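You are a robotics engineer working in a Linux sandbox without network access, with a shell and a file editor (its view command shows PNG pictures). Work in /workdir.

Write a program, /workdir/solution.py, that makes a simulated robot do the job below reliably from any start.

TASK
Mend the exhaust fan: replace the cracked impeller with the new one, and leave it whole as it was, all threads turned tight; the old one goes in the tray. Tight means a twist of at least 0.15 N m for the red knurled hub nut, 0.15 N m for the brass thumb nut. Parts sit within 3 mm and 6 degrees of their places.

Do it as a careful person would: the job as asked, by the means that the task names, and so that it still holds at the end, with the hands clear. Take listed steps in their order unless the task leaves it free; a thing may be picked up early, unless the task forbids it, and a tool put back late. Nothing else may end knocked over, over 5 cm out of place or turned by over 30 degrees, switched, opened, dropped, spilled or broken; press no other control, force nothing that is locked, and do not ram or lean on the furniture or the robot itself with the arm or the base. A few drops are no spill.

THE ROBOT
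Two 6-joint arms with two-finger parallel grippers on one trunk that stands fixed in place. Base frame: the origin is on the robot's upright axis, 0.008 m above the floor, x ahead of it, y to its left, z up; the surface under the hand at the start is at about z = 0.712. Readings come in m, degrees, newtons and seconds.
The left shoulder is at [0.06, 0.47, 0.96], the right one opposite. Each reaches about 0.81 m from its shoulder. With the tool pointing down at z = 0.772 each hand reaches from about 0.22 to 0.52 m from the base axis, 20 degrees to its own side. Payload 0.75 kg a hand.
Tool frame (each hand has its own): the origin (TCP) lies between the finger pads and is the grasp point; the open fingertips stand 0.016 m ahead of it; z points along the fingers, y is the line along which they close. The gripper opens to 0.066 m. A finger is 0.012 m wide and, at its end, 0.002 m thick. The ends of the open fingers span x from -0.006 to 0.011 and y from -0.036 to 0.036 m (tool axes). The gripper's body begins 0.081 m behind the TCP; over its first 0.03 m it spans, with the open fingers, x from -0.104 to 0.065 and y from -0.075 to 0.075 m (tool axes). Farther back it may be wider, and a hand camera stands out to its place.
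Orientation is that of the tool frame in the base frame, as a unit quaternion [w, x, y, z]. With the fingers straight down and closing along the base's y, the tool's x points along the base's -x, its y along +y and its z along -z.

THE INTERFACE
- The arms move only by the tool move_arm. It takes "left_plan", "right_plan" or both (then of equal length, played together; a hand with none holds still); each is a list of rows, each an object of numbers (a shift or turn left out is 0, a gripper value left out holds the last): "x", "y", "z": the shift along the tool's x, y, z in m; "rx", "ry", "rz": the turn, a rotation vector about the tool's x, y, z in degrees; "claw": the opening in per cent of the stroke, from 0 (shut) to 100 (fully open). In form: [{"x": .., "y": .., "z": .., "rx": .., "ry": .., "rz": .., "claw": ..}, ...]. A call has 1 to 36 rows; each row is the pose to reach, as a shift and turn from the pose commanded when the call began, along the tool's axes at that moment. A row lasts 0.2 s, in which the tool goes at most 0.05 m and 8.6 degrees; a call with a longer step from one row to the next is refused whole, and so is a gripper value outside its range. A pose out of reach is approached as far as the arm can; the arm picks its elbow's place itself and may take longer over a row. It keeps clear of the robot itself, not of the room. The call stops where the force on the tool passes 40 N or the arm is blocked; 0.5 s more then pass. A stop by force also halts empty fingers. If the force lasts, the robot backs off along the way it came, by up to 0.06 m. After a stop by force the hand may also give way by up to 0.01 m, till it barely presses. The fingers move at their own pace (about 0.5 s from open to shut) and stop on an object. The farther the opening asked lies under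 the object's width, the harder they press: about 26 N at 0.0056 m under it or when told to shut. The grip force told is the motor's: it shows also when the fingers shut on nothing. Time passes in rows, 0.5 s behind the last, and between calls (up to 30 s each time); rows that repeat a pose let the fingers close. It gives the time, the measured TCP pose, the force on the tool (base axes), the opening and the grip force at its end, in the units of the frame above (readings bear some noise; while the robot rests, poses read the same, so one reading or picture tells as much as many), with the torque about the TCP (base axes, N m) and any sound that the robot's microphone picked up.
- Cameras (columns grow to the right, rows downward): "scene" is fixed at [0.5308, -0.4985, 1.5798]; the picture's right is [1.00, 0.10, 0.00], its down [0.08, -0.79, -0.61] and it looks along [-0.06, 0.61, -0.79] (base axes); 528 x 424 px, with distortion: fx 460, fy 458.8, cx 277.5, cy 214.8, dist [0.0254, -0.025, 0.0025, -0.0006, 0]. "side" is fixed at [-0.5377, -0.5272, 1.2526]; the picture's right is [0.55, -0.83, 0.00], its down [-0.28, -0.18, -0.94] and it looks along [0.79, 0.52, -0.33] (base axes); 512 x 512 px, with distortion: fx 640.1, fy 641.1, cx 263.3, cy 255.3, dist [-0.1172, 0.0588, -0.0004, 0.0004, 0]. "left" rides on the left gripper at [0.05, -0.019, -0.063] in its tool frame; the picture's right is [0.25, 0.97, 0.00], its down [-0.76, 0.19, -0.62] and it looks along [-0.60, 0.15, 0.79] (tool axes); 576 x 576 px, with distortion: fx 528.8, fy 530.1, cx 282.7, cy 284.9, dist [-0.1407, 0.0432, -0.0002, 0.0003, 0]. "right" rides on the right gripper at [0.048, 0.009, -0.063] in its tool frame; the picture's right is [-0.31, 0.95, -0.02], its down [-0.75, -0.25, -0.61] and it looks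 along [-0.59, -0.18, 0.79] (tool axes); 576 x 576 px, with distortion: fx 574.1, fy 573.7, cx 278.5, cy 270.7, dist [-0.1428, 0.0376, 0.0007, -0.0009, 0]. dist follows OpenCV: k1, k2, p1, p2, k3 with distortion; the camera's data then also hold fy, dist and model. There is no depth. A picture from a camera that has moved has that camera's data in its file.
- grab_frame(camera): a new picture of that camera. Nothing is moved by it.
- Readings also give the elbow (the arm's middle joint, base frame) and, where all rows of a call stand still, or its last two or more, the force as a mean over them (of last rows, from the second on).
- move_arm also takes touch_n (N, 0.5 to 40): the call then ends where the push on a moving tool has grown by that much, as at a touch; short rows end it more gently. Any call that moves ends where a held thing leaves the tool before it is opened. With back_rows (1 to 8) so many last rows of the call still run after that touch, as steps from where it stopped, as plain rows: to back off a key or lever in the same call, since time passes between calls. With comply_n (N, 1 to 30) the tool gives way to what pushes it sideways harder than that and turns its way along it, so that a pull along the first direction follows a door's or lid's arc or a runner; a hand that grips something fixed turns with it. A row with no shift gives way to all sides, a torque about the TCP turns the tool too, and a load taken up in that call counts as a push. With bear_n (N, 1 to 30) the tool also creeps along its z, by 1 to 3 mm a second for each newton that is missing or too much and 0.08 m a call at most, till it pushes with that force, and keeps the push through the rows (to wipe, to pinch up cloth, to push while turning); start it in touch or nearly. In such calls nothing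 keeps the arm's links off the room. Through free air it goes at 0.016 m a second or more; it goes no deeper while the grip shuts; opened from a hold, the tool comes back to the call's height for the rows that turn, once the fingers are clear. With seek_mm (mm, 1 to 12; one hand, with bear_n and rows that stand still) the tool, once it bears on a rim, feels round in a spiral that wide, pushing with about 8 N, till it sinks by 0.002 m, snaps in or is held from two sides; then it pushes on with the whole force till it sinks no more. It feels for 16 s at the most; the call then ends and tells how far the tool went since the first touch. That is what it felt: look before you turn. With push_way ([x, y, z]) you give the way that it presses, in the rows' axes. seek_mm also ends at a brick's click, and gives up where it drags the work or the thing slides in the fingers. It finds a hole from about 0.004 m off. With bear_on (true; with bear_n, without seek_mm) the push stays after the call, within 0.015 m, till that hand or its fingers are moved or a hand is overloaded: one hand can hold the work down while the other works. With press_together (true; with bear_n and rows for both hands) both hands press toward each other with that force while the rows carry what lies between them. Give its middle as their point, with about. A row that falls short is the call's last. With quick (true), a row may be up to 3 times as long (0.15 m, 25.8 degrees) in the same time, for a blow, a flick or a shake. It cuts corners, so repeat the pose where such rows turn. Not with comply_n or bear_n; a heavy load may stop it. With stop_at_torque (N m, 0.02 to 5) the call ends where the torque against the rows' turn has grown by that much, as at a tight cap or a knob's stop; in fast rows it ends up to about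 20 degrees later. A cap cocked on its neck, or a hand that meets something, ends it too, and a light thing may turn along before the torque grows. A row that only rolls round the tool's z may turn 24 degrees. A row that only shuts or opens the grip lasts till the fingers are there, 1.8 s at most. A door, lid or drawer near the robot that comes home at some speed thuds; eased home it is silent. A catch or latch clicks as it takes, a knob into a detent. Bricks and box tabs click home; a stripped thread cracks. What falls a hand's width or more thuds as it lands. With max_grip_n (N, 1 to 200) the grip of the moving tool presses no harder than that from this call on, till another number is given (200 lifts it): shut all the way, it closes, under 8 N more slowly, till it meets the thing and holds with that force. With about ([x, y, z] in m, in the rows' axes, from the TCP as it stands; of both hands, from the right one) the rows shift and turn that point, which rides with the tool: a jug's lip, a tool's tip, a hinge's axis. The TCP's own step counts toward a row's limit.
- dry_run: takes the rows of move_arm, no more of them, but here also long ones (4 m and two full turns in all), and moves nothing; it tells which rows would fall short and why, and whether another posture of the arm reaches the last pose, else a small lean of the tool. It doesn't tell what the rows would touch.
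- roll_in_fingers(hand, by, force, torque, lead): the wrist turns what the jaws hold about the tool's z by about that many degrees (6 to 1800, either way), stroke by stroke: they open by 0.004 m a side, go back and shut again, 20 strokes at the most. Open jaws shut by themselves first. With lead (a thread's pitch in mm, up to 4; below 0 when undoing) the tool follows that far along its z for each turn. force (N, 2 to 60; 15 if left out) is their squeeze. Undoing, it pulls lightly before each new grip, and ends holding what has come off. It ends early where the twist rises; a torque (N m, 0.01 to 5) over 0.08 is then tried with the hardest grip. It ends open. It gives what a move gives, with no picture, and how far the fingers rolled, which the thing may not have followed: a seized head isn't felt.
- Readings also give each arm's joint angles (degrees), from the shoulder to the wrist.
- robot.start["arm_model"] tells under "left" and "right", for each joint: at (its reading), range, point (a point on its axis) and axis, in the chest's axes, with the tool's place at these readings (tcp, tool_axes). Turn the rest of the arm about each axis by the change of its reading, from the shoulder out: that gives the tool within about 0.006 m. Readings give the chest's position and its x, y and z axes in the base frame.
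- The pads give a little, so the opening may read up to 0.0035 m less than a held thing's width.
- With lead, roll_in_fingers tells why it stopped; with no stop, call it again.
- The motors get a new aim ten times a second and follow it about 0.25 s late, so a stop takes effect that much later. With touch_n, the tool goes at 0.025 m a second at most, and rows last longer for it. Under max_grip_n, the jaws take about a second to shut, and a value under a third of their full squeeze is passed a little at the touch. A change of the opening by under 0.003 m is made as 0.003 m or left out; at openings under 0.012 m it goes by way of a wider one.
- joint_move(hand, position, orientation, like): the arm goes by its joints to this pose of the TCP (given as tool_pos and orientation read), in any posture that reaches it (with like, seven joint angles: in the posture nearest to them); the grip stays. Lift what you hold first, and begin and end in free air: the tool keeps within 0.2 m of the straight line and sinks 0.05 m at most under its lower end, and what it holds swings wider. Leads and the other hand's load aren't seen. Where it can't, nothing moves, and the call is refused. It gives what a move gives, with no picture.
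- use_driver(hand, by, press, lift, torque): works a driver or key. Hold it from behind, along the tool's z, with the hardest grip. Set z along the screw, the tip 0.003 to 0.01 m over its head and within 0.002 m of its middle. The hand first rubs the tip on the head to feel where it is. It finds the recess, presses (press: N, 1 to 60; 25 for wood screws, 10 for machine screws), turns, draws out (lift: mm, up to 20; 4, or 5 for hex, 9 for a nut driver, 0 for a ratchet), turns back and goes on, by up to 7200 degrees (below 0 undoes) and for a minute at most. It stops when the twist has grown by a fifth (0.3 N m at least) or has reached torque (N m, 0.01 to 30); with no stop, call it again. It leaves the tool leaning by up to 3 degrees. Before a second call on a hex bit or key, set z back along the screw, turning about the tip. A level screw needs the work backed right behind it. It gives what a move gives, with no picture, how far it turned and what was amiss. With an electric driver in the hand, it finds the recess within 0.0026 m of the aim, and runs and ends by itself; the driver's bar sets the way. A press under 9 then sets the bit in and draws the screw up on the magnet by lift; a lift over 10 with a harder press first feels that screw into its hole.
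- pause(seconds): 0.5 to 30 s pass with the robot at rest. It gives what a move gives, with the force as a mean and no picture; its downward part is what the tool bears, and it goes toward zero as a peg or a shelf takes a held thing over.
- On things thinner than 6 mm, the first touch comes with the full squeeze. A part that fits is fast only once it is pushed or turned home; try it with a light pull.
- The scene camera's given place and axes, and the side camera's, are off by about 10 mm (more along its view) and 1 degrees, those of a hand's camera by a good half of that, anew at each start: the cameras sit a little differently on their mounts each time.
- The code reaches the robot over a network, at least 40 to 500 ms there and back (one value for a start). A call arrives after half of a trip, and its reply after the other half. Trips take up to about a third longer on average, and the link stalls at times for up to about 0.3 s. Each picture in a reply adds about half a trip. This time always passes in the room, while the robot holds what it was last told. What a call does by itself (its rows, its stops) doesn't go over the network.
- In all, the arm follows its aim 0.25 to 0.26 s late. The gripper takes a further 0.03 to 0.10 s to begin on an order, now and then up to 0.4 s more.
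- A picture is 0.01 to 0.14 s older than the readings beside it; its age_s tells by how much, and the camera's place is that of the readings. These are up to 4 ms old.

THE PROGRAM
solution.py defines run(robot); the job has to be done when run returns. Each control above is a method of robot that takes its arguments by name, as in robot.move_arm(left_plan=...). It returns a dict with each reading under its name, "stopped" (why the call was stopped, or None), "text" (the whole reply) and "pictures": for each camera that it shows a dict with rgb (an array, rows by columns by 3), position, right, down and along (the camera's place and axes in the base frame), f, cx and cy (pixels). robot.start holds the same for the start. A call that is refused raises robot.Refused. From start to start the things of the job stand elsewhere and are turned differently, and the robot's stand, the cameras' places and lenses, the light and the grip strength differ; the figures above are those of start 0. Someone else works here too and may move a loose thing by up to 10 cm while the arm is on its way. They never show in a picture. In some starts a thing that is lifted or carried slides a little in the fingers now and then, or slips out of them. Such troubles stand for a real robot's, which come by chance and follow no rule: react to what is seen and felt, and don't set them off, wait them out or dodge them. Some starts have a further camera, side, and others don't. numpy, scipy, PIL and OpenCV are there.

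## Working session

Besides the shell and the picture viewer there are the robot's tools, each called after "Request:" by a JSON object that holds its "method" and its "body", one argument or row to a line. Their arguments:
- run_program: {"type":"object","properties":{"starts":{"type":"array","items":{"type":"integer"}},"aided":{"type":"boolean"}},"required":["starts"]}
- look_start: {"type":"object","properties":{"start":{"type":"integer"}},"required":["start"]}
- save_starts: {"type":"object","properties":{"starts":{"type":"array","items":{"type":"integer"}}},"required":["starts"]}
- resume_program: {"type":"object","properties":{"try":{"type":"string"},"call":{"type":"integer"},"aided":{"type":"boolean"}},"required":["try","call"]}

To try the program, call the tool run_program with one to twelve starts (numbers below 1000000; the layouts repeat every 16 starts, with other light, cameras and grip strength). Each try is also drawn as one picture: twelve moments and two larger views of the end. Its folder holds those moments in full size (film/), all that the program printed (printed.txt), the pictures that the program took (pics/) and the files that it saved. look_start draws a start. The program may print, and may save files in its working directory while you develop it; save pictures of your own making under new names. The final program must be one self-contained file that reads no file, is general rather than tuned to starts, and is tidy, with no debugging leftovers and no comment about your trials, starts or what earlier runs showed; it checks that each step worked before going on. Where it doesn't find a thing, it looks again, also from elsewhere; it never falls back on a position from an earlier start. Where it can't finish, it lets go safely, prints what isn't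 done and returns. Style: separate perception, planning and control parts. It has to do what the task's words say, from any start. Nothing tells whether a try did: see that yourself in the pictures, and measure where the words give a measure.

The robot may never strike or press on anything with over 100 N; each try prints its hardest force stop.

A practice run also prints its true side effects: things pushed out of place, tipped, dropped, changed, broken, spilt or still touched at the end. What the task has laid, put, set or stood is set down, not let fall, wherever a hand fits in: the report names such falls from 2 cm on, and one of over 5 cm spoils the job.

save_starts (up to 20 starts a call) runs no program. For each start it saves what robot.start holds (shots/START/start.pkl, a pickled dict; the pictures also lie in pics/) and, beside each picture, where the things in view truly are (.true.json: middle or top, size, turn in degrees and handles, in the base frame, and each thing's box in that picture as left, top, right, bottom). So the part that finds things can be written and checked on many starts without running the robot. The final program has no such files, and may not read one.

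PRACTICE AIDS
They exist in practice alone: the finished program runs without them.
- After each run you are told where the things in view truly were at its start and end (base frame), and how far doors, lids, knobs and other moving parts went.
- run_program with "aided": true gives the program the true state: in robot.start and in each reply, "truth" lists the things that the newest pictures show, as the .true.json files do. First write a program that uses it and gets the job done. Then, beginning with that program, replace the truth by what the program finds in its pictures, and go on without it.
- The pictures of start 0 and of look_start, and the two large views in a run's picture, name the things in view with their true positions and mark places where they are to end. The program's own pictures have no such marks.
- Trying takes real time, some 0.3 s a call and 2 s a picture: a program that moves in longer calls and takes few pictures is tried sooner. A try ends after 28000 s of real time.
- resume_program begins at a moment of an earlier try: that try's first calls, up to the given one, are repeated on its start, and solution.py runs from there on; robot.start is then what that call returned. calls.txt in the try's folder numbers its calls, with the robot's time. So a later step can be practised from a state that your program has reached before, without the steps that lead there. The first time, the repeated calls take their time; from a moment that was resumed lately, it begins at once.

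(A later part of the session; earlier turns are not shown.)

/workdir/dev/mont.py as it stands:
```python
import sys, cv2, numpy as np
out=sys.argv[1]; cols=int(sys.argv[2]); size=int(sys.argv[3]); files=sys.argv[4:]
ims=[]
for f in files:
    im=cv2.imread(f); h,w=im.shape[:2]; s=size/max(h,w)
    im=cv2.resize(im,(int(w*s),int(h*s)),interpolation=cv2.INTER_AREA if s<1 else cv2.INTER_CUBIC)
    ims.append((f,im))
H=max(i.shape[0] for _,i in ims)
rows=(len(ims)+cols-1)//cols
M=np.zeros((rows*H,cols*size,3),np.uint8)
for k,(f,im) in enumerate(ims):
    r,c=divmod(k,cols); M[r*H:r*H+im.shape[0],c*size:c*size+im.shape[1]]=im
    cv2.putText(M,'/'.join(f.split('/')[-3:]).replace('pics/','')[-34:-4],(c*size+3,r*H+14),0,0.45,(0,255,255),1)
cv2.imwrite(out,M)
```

View /workdir/v/scene.png

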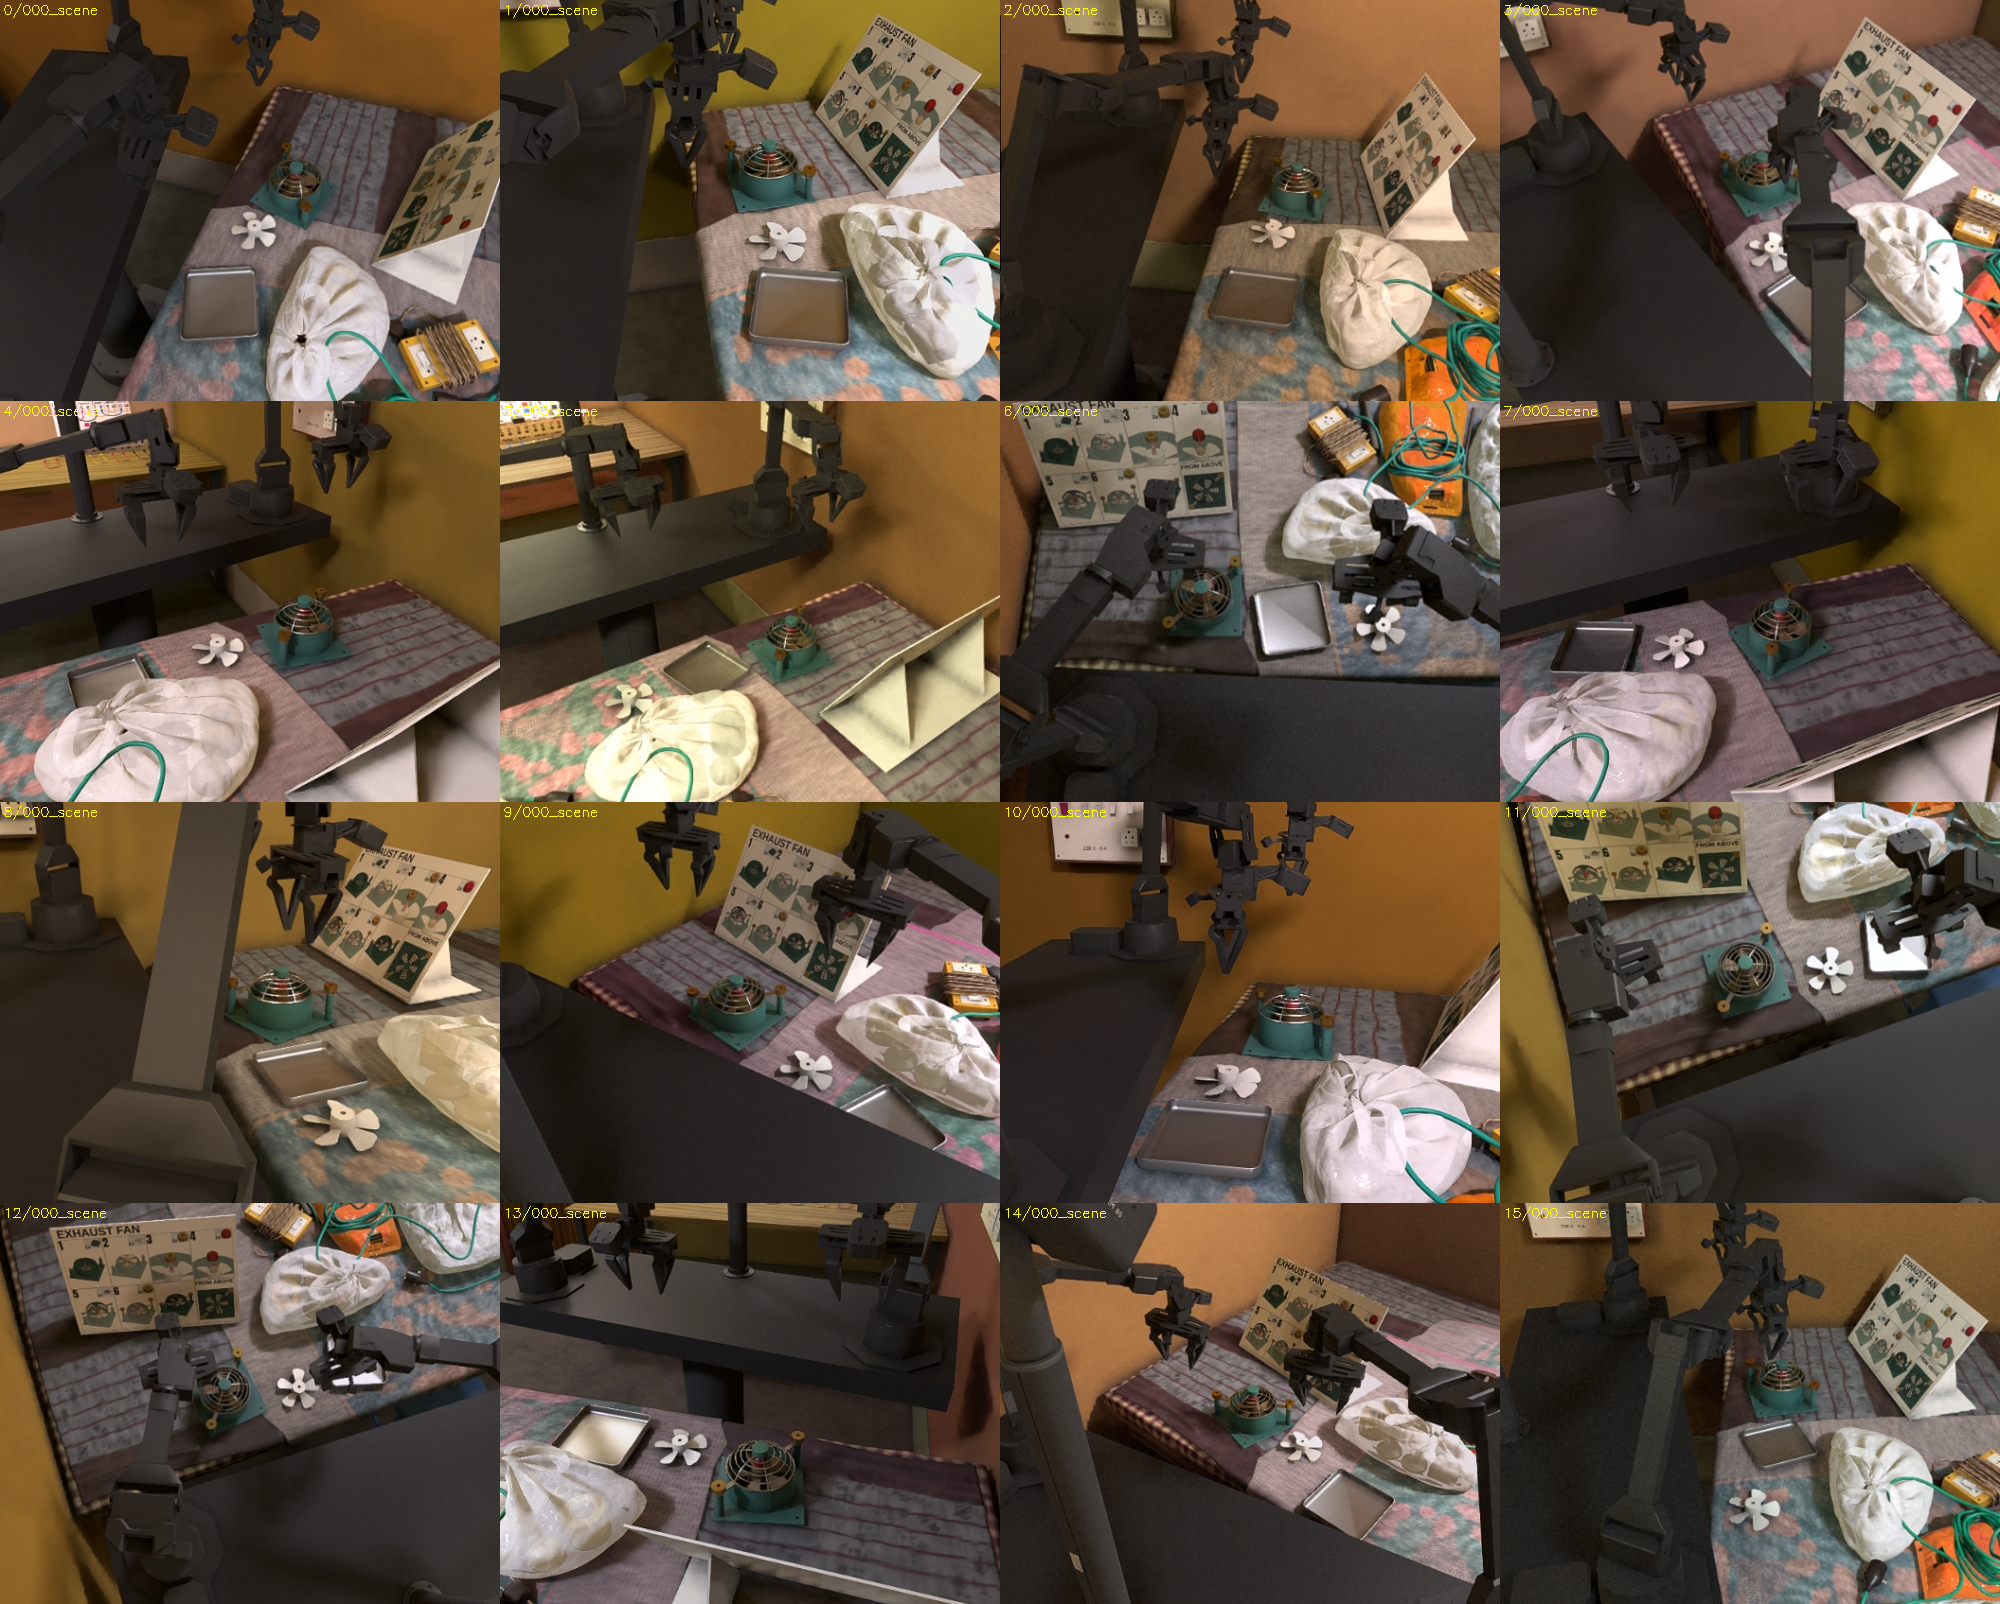

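View /workdir/v/left.png

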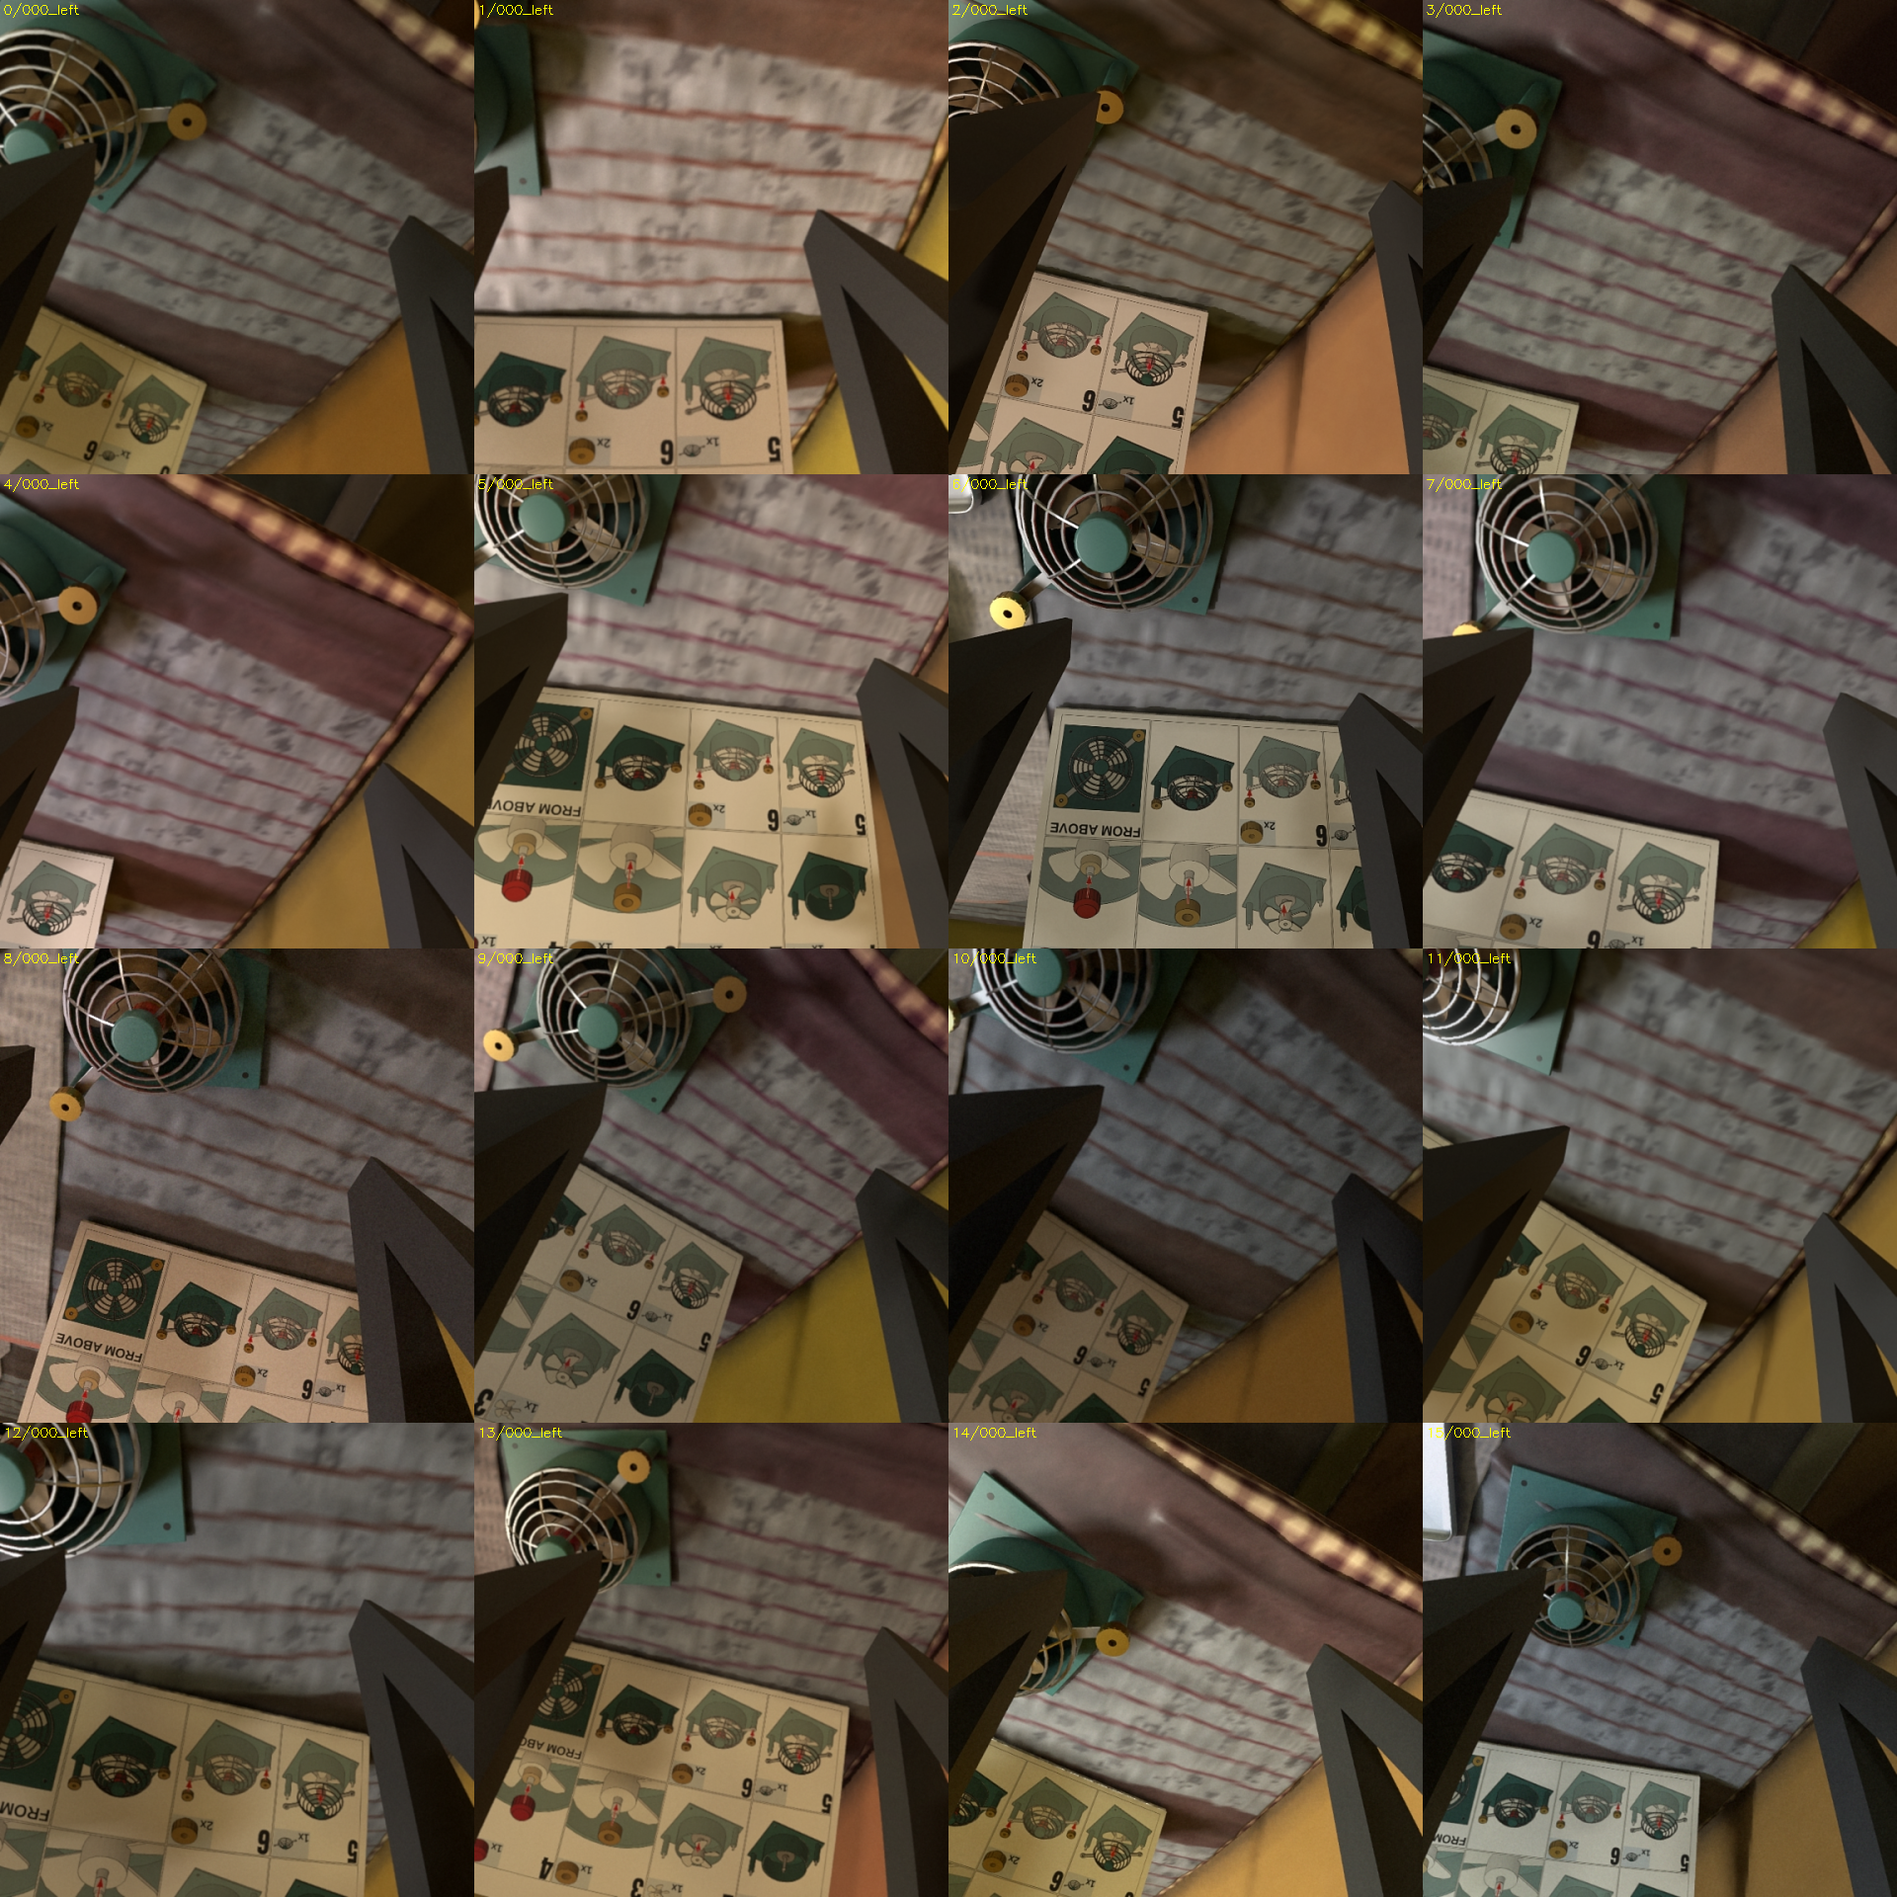

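View /workdir/v/right.png

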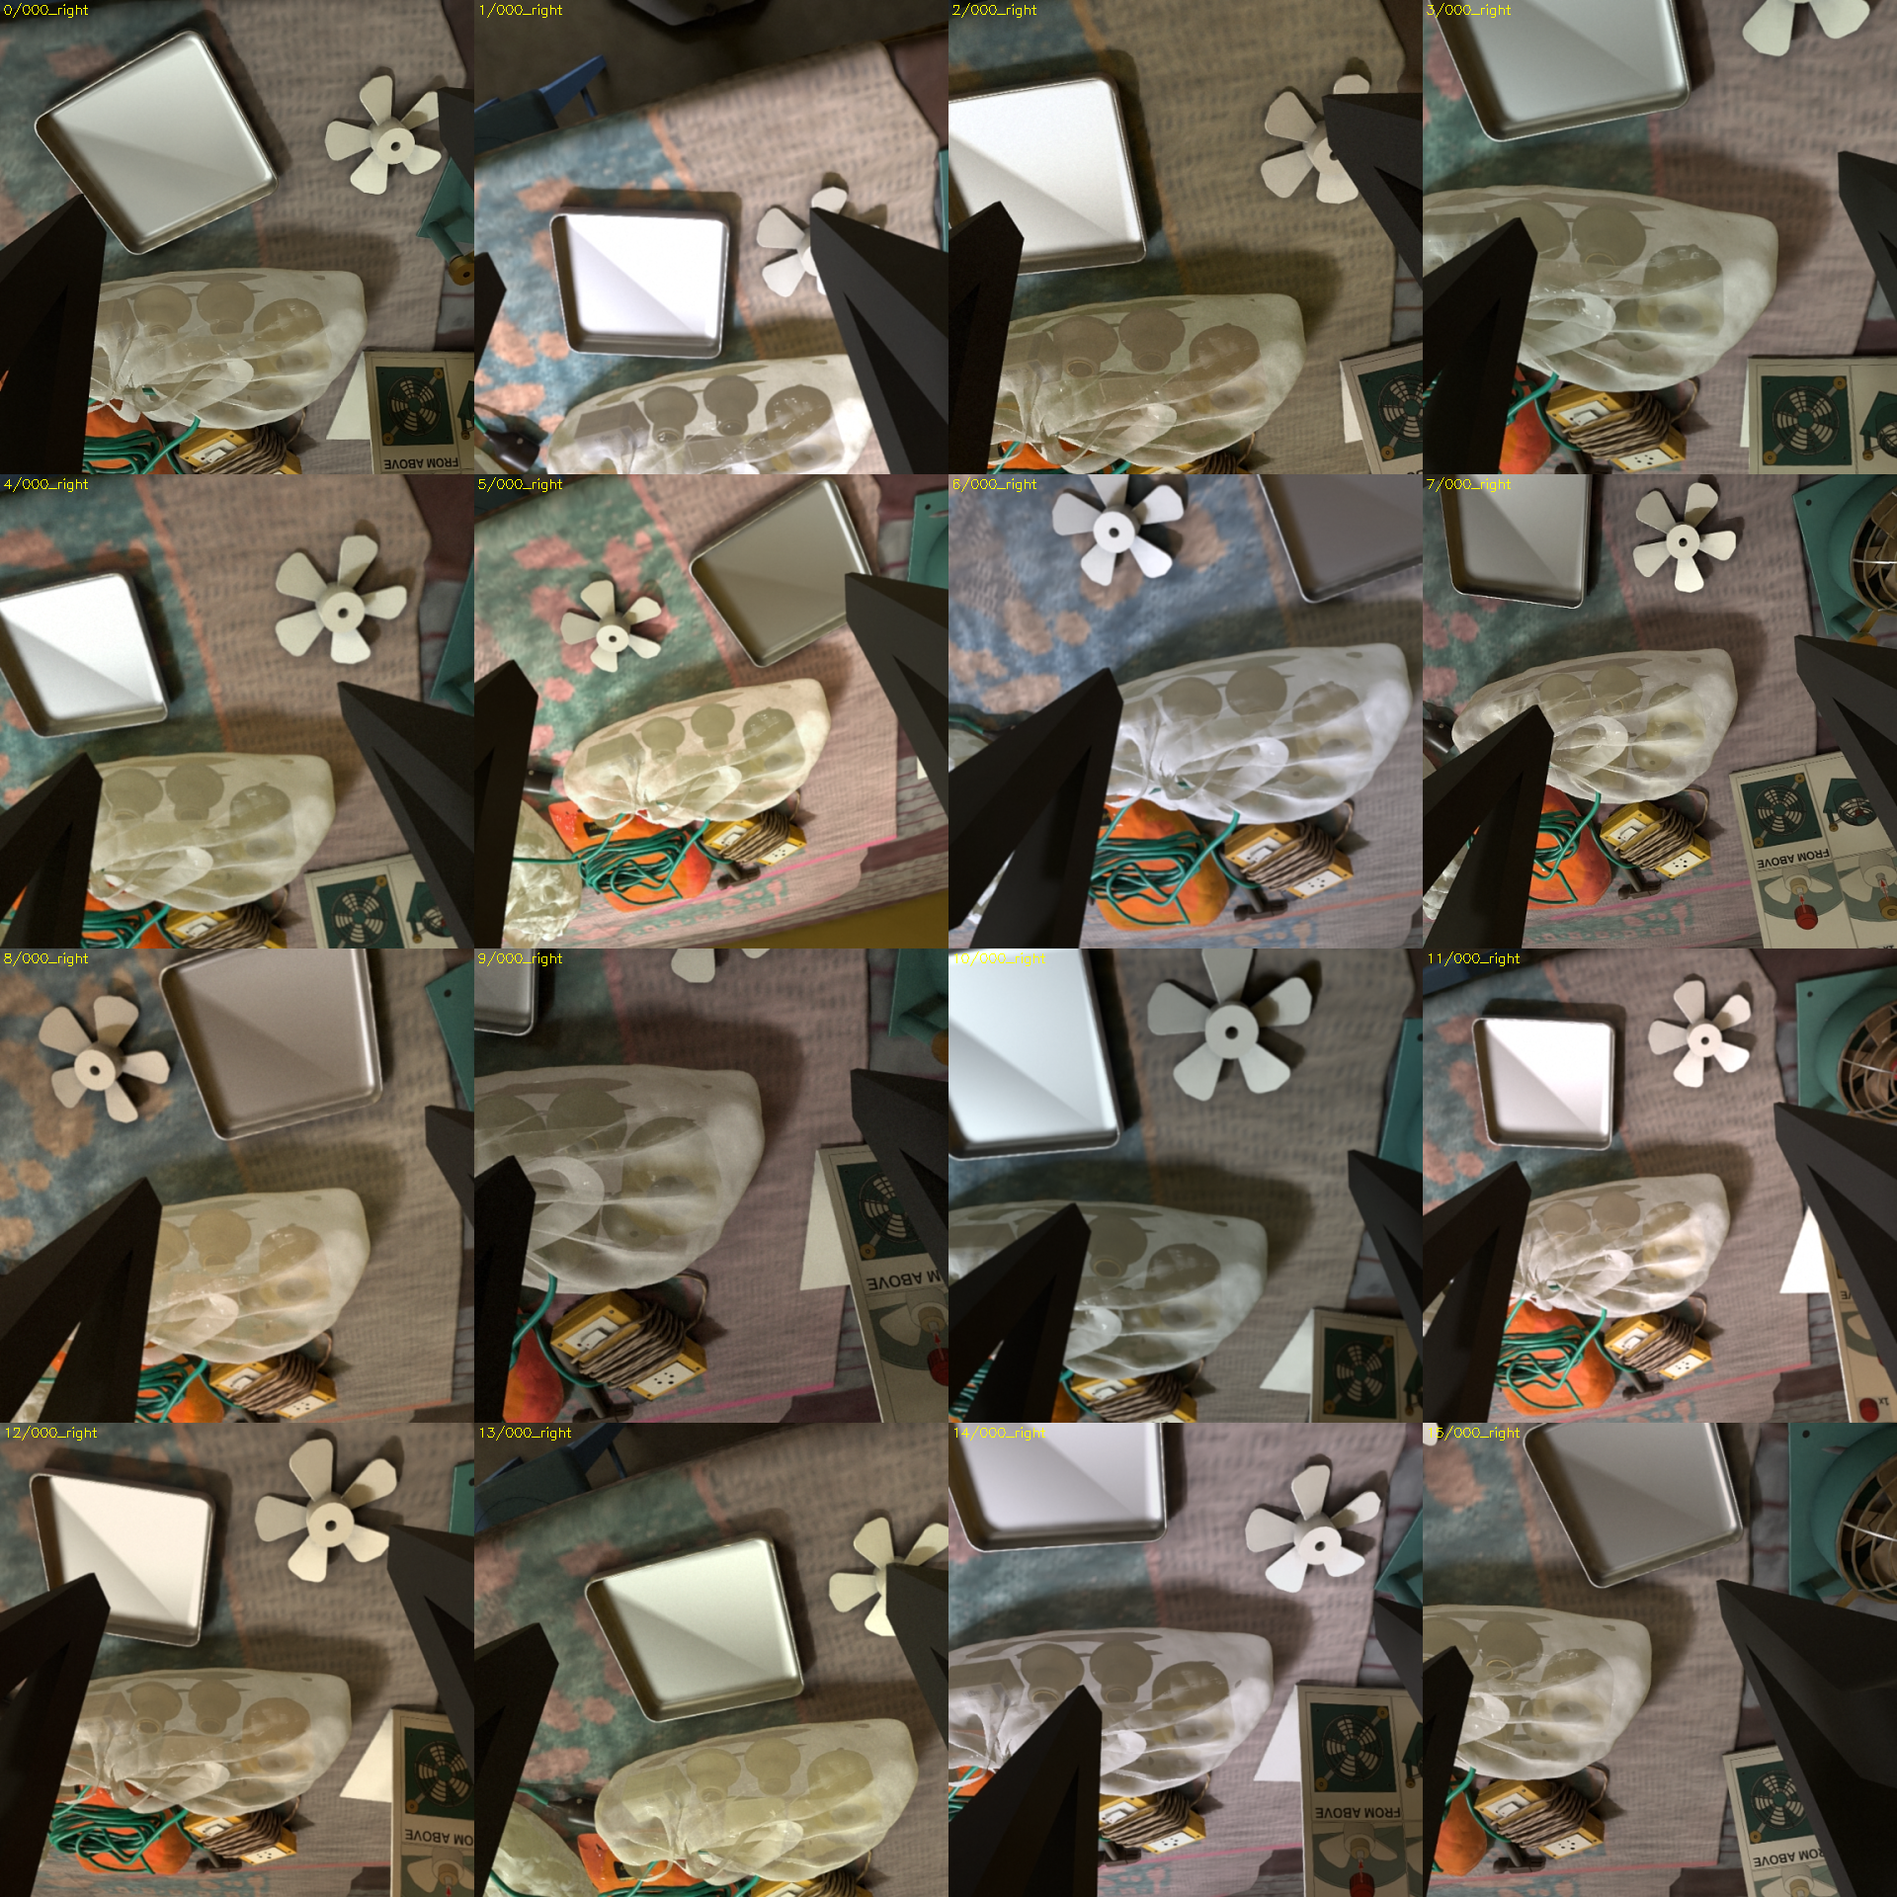

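```bash
cd /workdir; cat > solution.py <<'E'
import numpy as np, pickle, time, os
from scipy.spatial.transform import Rotation as Rot
def q2R(q): return Rot.from_quat([q[1],q[2],q[3],q[0]]).as_matrix()
def R2q(R):
    x,y,z,w=Rot.from_matrix(R).as_quat(); return [w,x,y,z]
DOWN=np.diag([-1.,1,-1])
def down(yaw,pitch=0): return Rot.from_euler('z',yaw,degrees=True).as_matrix()@DOWN@Rot.from_euler('y',pitch,degrees=True).as_matrix()
LOG=[]
class Arm:
    def __init__(s,robot,h):
        s.r=robot;s.h=h;s.last=robot.start
        s.p,s.R=s.read()
    def read(s): return np.array(s.last[s.h+'_tool_pos']),q2R(s.last[s.h+'_orientation'])
    def go(s,p,R,claw=None,step=0.04,**kw):
        d=s.R.T@(np.array(p)-s.p); rv=Rot.from_matrix(s.R.T@R).as_rotvec(degrees=True)
        n=int(max(1,np.ceil(np.linalg.norm(d)/step),np.ceil(np.linalg.norm(rv)/8)))
        rows=[]
        for i in range(1,n+1):
            f=i/n; row=dict(zip(('x','y','z','rx','ry','rz'),map(float,[*(d*f),*(rv*f)])))
            if claw is not None: row['claw']=claw
            rows.append(row)
        t=time.time()
        s.last=s.r.move_arm(**{s.h+'_plan':rows},**kw)
        s.p=np.array(p);s.R=R
        pp,RR=s.read()
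        print('go',round(time.time()-t,2),s.last['stopped'],np.round((pp-s.p)*1000,1),np.round(Rot.from_matrix(RR@R.T).as_rotvec(degrees=True),2),list(s.last['pictures']),s.last[s.h+'_force'],s.last['clock'])
    def look(s,tag):
        t=time.time()
        r=s.r.grab_frame(camera=s.h)
        print('look',tag,round(time.time()-t,2))
        LOG.append((tag,dict(r),{k:v for k,v in s.last.items() if k!='pictures'}))
        return r
def run(robot):
    print(os.getcwd(), [x for x in dir(robot) if not x.startswith('_')])
    T={t['name']:t for t in robot.start['truth']}
    c=np.array(T['green exhaust fan']['centre'])
    L=Arm(robot,'left')
    L.go([c[0]-0.08,c[1]+0.03,0.95],down(0))
    print(L.last['text']); print(type(L.last['pictures']))
    r=L.look('a'); print(r['text'], r.keys())
    for cl in (60,30,0,100):
        L.go(L.p,L.R,cl); L.look('claw%d'%cl); print(L.last['left_gripper_width'])
    L.go([c[0],c[1],0.88],down(0)); L.look('b')
    for y in (-45,-90,45,90,0):
        L.go(L.p,down(y)); L.look('roll')
    n=[t for t in robot.start['truth'] if t['name']=='brass thumb nut']
    for t in n:
        c=t['centre']
        L.go([c[0],c[1],0.88],down(0)); L.look('n')
        L.go([c[0],c[1],0.84],down(-45),55); L.look('n')
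    pickle.dump(LOG,open('log.pkl','wb'))
E
```

```text
(no output)
```

Request:
{"method": "run_program", "body": {
  "starts": [3],
  "aided": true
}}

```text
start 3: the program ran to its end; ended at 39 s after 30 calls; force stops 0; side effects: none; picture: runs/002_start3/film.png
truly, at the start (base frame, m): new impeller middle [0.344, 0.008, 0.732], turned -30.0 degrees; brass collar middle [0.454, 0.201, 0.782], turned -100.0 degrees; wire guard middle [0.454, 0.201, 0.801], turned -55.0 degrees; red knurled hub nut middle [0.454, 0.201, 0.796], turned -100.0 degrees; brass thumb nut middle [0.398, 0.28, 0.788], turned -100.0 degrees; brass thumb nut middle [0.51, 0.122, 0.788], turned -100.0 degrees; cracked impeller middle [0.454, 0.198, 0.763], turned -100.0 degrees; fan scrap top [0.34, -0.151, 0.721], turned -89.0 degrees; tray middle [0.34, -0.151, 0.727], turned -89.0 degrees; green exhaust fan middle [0.454, 0.201, 0.757], turned -100.0 degrees; batten holder middle [0.533, -0.163, 0.738], turned -101.0 degrees; see-through carrier bag middle [0.545, -0.22, 0.775]; wide yellow tape roll middle [0.589, -0.104, 0.746], turned -101.0 degrees; batten holder middle [0.518, -0.23, 0.738], turned -101.0 degrees; ceiling rose middle [0.609, -0.223, 0.772], turned -101.0 degrees; screw box middle [0.513, -0.302, 0.734], turned -95.0 degrees
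truly, at the end (base frame, m): new impeller middle [0.344, 0.008, 0.732], turned -30.0 degrees; brass collar middle [0.454, 0.201, 0.782], turned -100.0 degrees; wire guard middle [0.454, 0.201, 0.801], turned -55.0 degrees; red knurled hub nut middle [0.454, 0.201, 0.796], turned -100.0 degrees; brass thumb nut middle [0.398, 0.28, 0.788], turned -100.0 degrees; brass thumb nut middle [0.51, 0.122, 0.788], turned -100.0 degrees; cracked impeller middle [0.454, 0.198, 0.763], turned -100.0 degrees; fan scrap top [0.34, -0.151, 0.721], turned -89.0 degrees; green exhaust fan middle [0.454, 0.201, 0.757], turned -100.0 degrees; wide yellow tape roll middle [0.589, -0.104, 0.746], turned -101.0 degrees; tray middle [0.34, -0.151, 0.727], turned -89.0 degrees; batten holder middle [0.533, -0.163, 0.738], turned -101.0 degrees; exhaust fan leaflet middle [0.832, 0.143, 0.85], turned -97.0 degrees; ceiling rose middle [0.639, -0.157, 0.734], turned -101.0 degrees; see-through carrier bag middle [0.545, -0.22, 0.775]; batten holder middle [0.518, -0.23, 0.738], turned -101.0 degrees
/workdir/runs/002_start3 ['Refused', 'start']
go 0.87 None [-1.   4.   0.5] [0.34 0.11 0.23] [] [-4.9, 2.3, -0.4] 1.5
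clock: 1.5
left_tool_pos: [0.373, 0.235, 0.9505]
left_orientation: [-0.001, -0.002, 1.0, 0.003]
left_force: [-4.9, 2.3, -0.4]
left_wrist_torque: [0.06, 0.17, 0.01]
left_gripper_width: 0.0661
left_grasp_force: 0.1
left_joint angles: [37.0, 9.4, 0.0, 99.2, -0.2, 71.7, 37.2]
left_elbow: [0.1459, 0.405, 1.2461]
right_tool_pos: [0.3504, -0.0472, 0.9893]
right_orientation: [-0.005, -0.002, 1.0, -0.006]
right_force: [-0.6, -0.4, -0.3]
right_wrist_torque: [0.07, 0.0, 0.0]
right_gripper_width: 0.0661
right_grasp_force: 0.2
right_joint angles: [55.5, 33.8, 0.0, 53.7, 0.1, 93.4, 55.3]
right_elbow: [0.183, -0.2919, 1.1761]
left joints allow a turn about the tool's z of: [210.0, -130.0]
chest position: [-0.0001, 0.0001, 0.9598]
chest axes: [[1.0, 0.0, 0.0], [0.0, 1.0, 0.0], [0.0, 0.0, 1.0]]
<class 'dict'>
look a 0.76
taken dict_keys(['stopped', 'text', 'taken', 'truth', 'pictures'])
go 0.77 None [-0.2  2.8  0.4] [0.34 0.   0.23] [] [-4.0, 3.3, -0.6] 3.3
look claw60 0.72
0.04
go 0.99 None [-0.2  2.8  0.4] [0.34 0.   0.23] [] [-2.9, 1.7, -0.3] 5.6
look claw30 0.85
0.0199
go 0.83 None [-0.2  2.8  0.4] [0.34 0.   0.23] [] [-3.5, 2.7, -0.9] 7.5
look claw0 0.71
0.0
go 0.87 None [-0.2  2.8  0.4] [0.34 0.   0.23] [] [-3.4, 1.8, -1.0] 9.6
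look claw100 0.74
0.0658
go 0.93 None [-2.1  1.   1.2] [0.46 0.34 0.23] [] [-4.4, 1.9, 1.1] 11.6
look b 0.84
go 1.24 None [0.3 0.1 1. ] [0.26 0.02 0.48] [] [-4.0, 0.9, 1.5] 14.2
look roll 0.72
go 1.19 None [0.2 0.1 1. ] [0.24 0.08 0.49] [] [-0.4, -0.5, 1.2] 16.9
look roll 0.84
go 2.49 None [0.3 0.2 1. ] [ 0.21  0.09 -0.33] [] [1.4, -0.8, 1.7] 21.7
look roll 0.69
go 1.2 None [0.3 0.2 1. ] [ 0.24  0.08 -0.65] [] [-0.9, 0.7, 0.6] 24.3
look roll 0.7
go 1.84 None [ 0.1 -0.3  1. ] [0.11 0.11 0.23] [] [-1.0, 1.2, 0.6] 28.1
look roll 0.83
go 0.93 None [-0.3 -0.6 -8.4] [0.57 1.26 0.  ] [] [3.7, -2.7, -0.2] 30.1
look n 0.69
go 1.32 None [ 2.  -0.7  3.8] [-0.13 -0.32  0.33] [] [1.0, -0.8, 2.5] 33.0
look n 0.7
go 1.29 None [-1.7  2.  -0.5] [ 0.   -0.23 -0.11] [] [-7.4, 5.5, -1.1] 35.6
look n 0.71
go 1.25 None [ 1.1 -1.   4.8] [ 0.06 -0.15  0.33] [] [1.2, -1.2, 2.1] 38.2
look n 0.74
```

```bash
cd /workdir; ls runs/002_start3 runs/002_start3/pics runs/002_start3/film; head -8 runs/002_start3/calls.txt; python3 dev/mont.py v/a.png 4 480 $(ls runs/002_start3/pics/*_left.png | tail -n +2 | sed -n '1p;3p;4p;6p;8p;12p;13p;15p')
```

```text
runs/002_start3:
calls.txt
film
film.png
log.pkl
pics
printed.txt
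solution.py

runs/002_start3/film:
00_0s.png
01_6s.png
02_6s.png
03_12s.png
04_17s.png
05_22s.png
06_22s.png
07_28s.png
08_33s.png
09_39s.png
10_39s.png
11_39s.png

runs/002_start3/pics:
000_left.json
000_left.png
000_right.json
000_right.png
000_scene.json
000_scene.png
000_side.json
000_side.png
002_left.json
002_left.png
004_left.json
004_left.png
007_left.json
007_left.png
009_left.json
009_left.png
011_left.json
011_left.png
014_left.json
014_left.png
016_left.json
016_left.png
019_left.json
019_left.png
021_left.json
021_left.png
024_left.json
024_left.png
027_left.json
027_left.png
029_left.json
029_left.png
031_left.json
031_left.png
034_left.json
034_left.png
036_left.json
036_left.png
1 1.5 s move_arm
2 1.9 s grab_frame
3 3.3 s move_arm
4 3.7 s grab_frame
5 5.6 s move_arm
6 6.0 s grab_frame
7 7.5 s move_arm
8 7.9 s grab_frame
```

View /workdir/v/a.png

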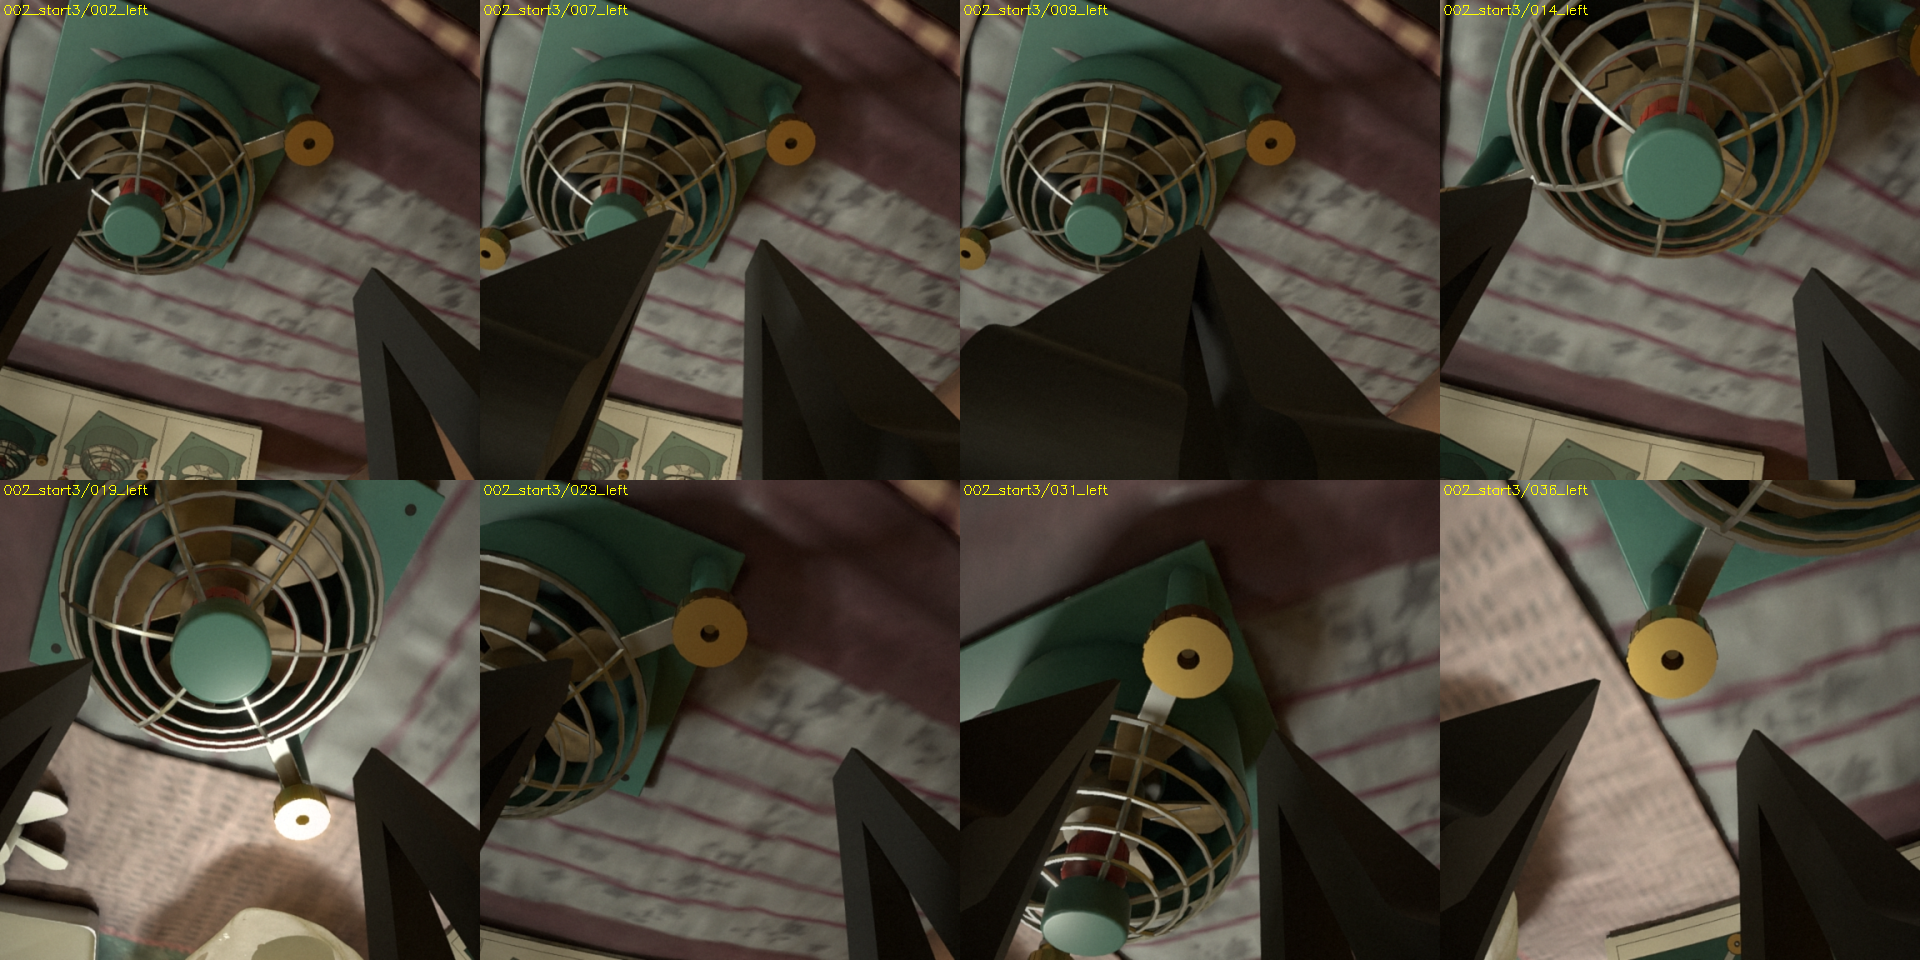

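Request:
{"method": "save_starts", "body": {
  "starts": [20,21,22,23,24,25,26,27,28,29,30,31,32,33,34,35,36,37,38,39]
}}

```text
shots/20: start.pkl, pics/000_scene.true.json, pics/000_right.true.json, pics/000_left.true.json, pics/000_side.true.json
shots/21: start.pkl, pics/000_scene.true.json, pics/000_right.true.json, pics/000_left.true.json, pics/000_side.true.json
shots/22: start.pkl, pics/000_scene.true.json, pics/000_right.true.json, pics/000_left.true.json, pics/000_side.true.json
shots/23: start.pkl, pics/000_scene.true.json, pics/000_right.true.json, pics/000_left.true.json, pics/000_side.true.json
shots/24: start.pkl, pics/000_scene.true.json, pics/000_right.true.json, pics/000_left.true.json, pics/000_side.true.json
shots/25: start.pkl, pics/000_scene.true.json, pics/000_right.true.json, pics/000_left.true.json, pics/000_side.true.json
shots/26: start.pkl, pics/000_scene.true.json, pics/000_right.true.json, pics/000_left.true.json, pics/000_side.true.json
shots/27: start.pkl, pics/000_scene.true.json, pics/000_right.true.json, pics/000_left.true.json, pics/000_side.true.json
shots/28: start.pkl, pics/000_scene.true.json, pics/000_right.true.json, pics/000_left.true.json, pics/000_side.true.json
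shots/29: start.pkl, pics/000_scene.true.json, pics/000_right.true.json, pics/000_left.true.json, pics/000_side.true.json
shots/30: start.pkl, pics/000_scene.true.json, pics/000_right.true.json, pics/000_left.true.json, pics/000_side.true.json
shots/31: start.pkl, pics/000_scene.true.json, pics/000_right.true.json, pics/000_left.true.json, pics/000_side.true.json
shots/32: start.pkl, pics/000_scene.true.json, pics/000_right.true.json, pics/000_left.true.json, pics/000_side.true.json
shots/33: start.pkl, pics/000_scene.true.json, pics/000_right.true.json, pics/000_left.true.json, pics/000_side.true.json
shots/34: start.pkl, pics/000_scene.true.json, pics/000_right.true.json, pics/000_left.true.json, pics/000_side.true.json
shots/35: start.pkl, pics/000_scene.true.json, pics/000_right.true.json, pics/000_left.true.json, pics/000_side.true.json
shots/36: start.pkl, pics/000_scene.true.json, pics/000_right.true.json, pics/000_left.true.json, pics/000_side.true.json
shots/37: start.pkl, pics/000_scene.true.json, pics/000_right.true.json, pics/000_left.true.json, pics/000_side.true.json
shots/38: start.pkl, pics/000_scene.true.json, pics/000_right.true.json, pics/000_left.true.json, pics/000_side.true.json
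shots/39: start.pkl, pics/000_scene.true.json, pics/000_right.true.json, pics/000_left.true.json, pics/000_side.true.json
```

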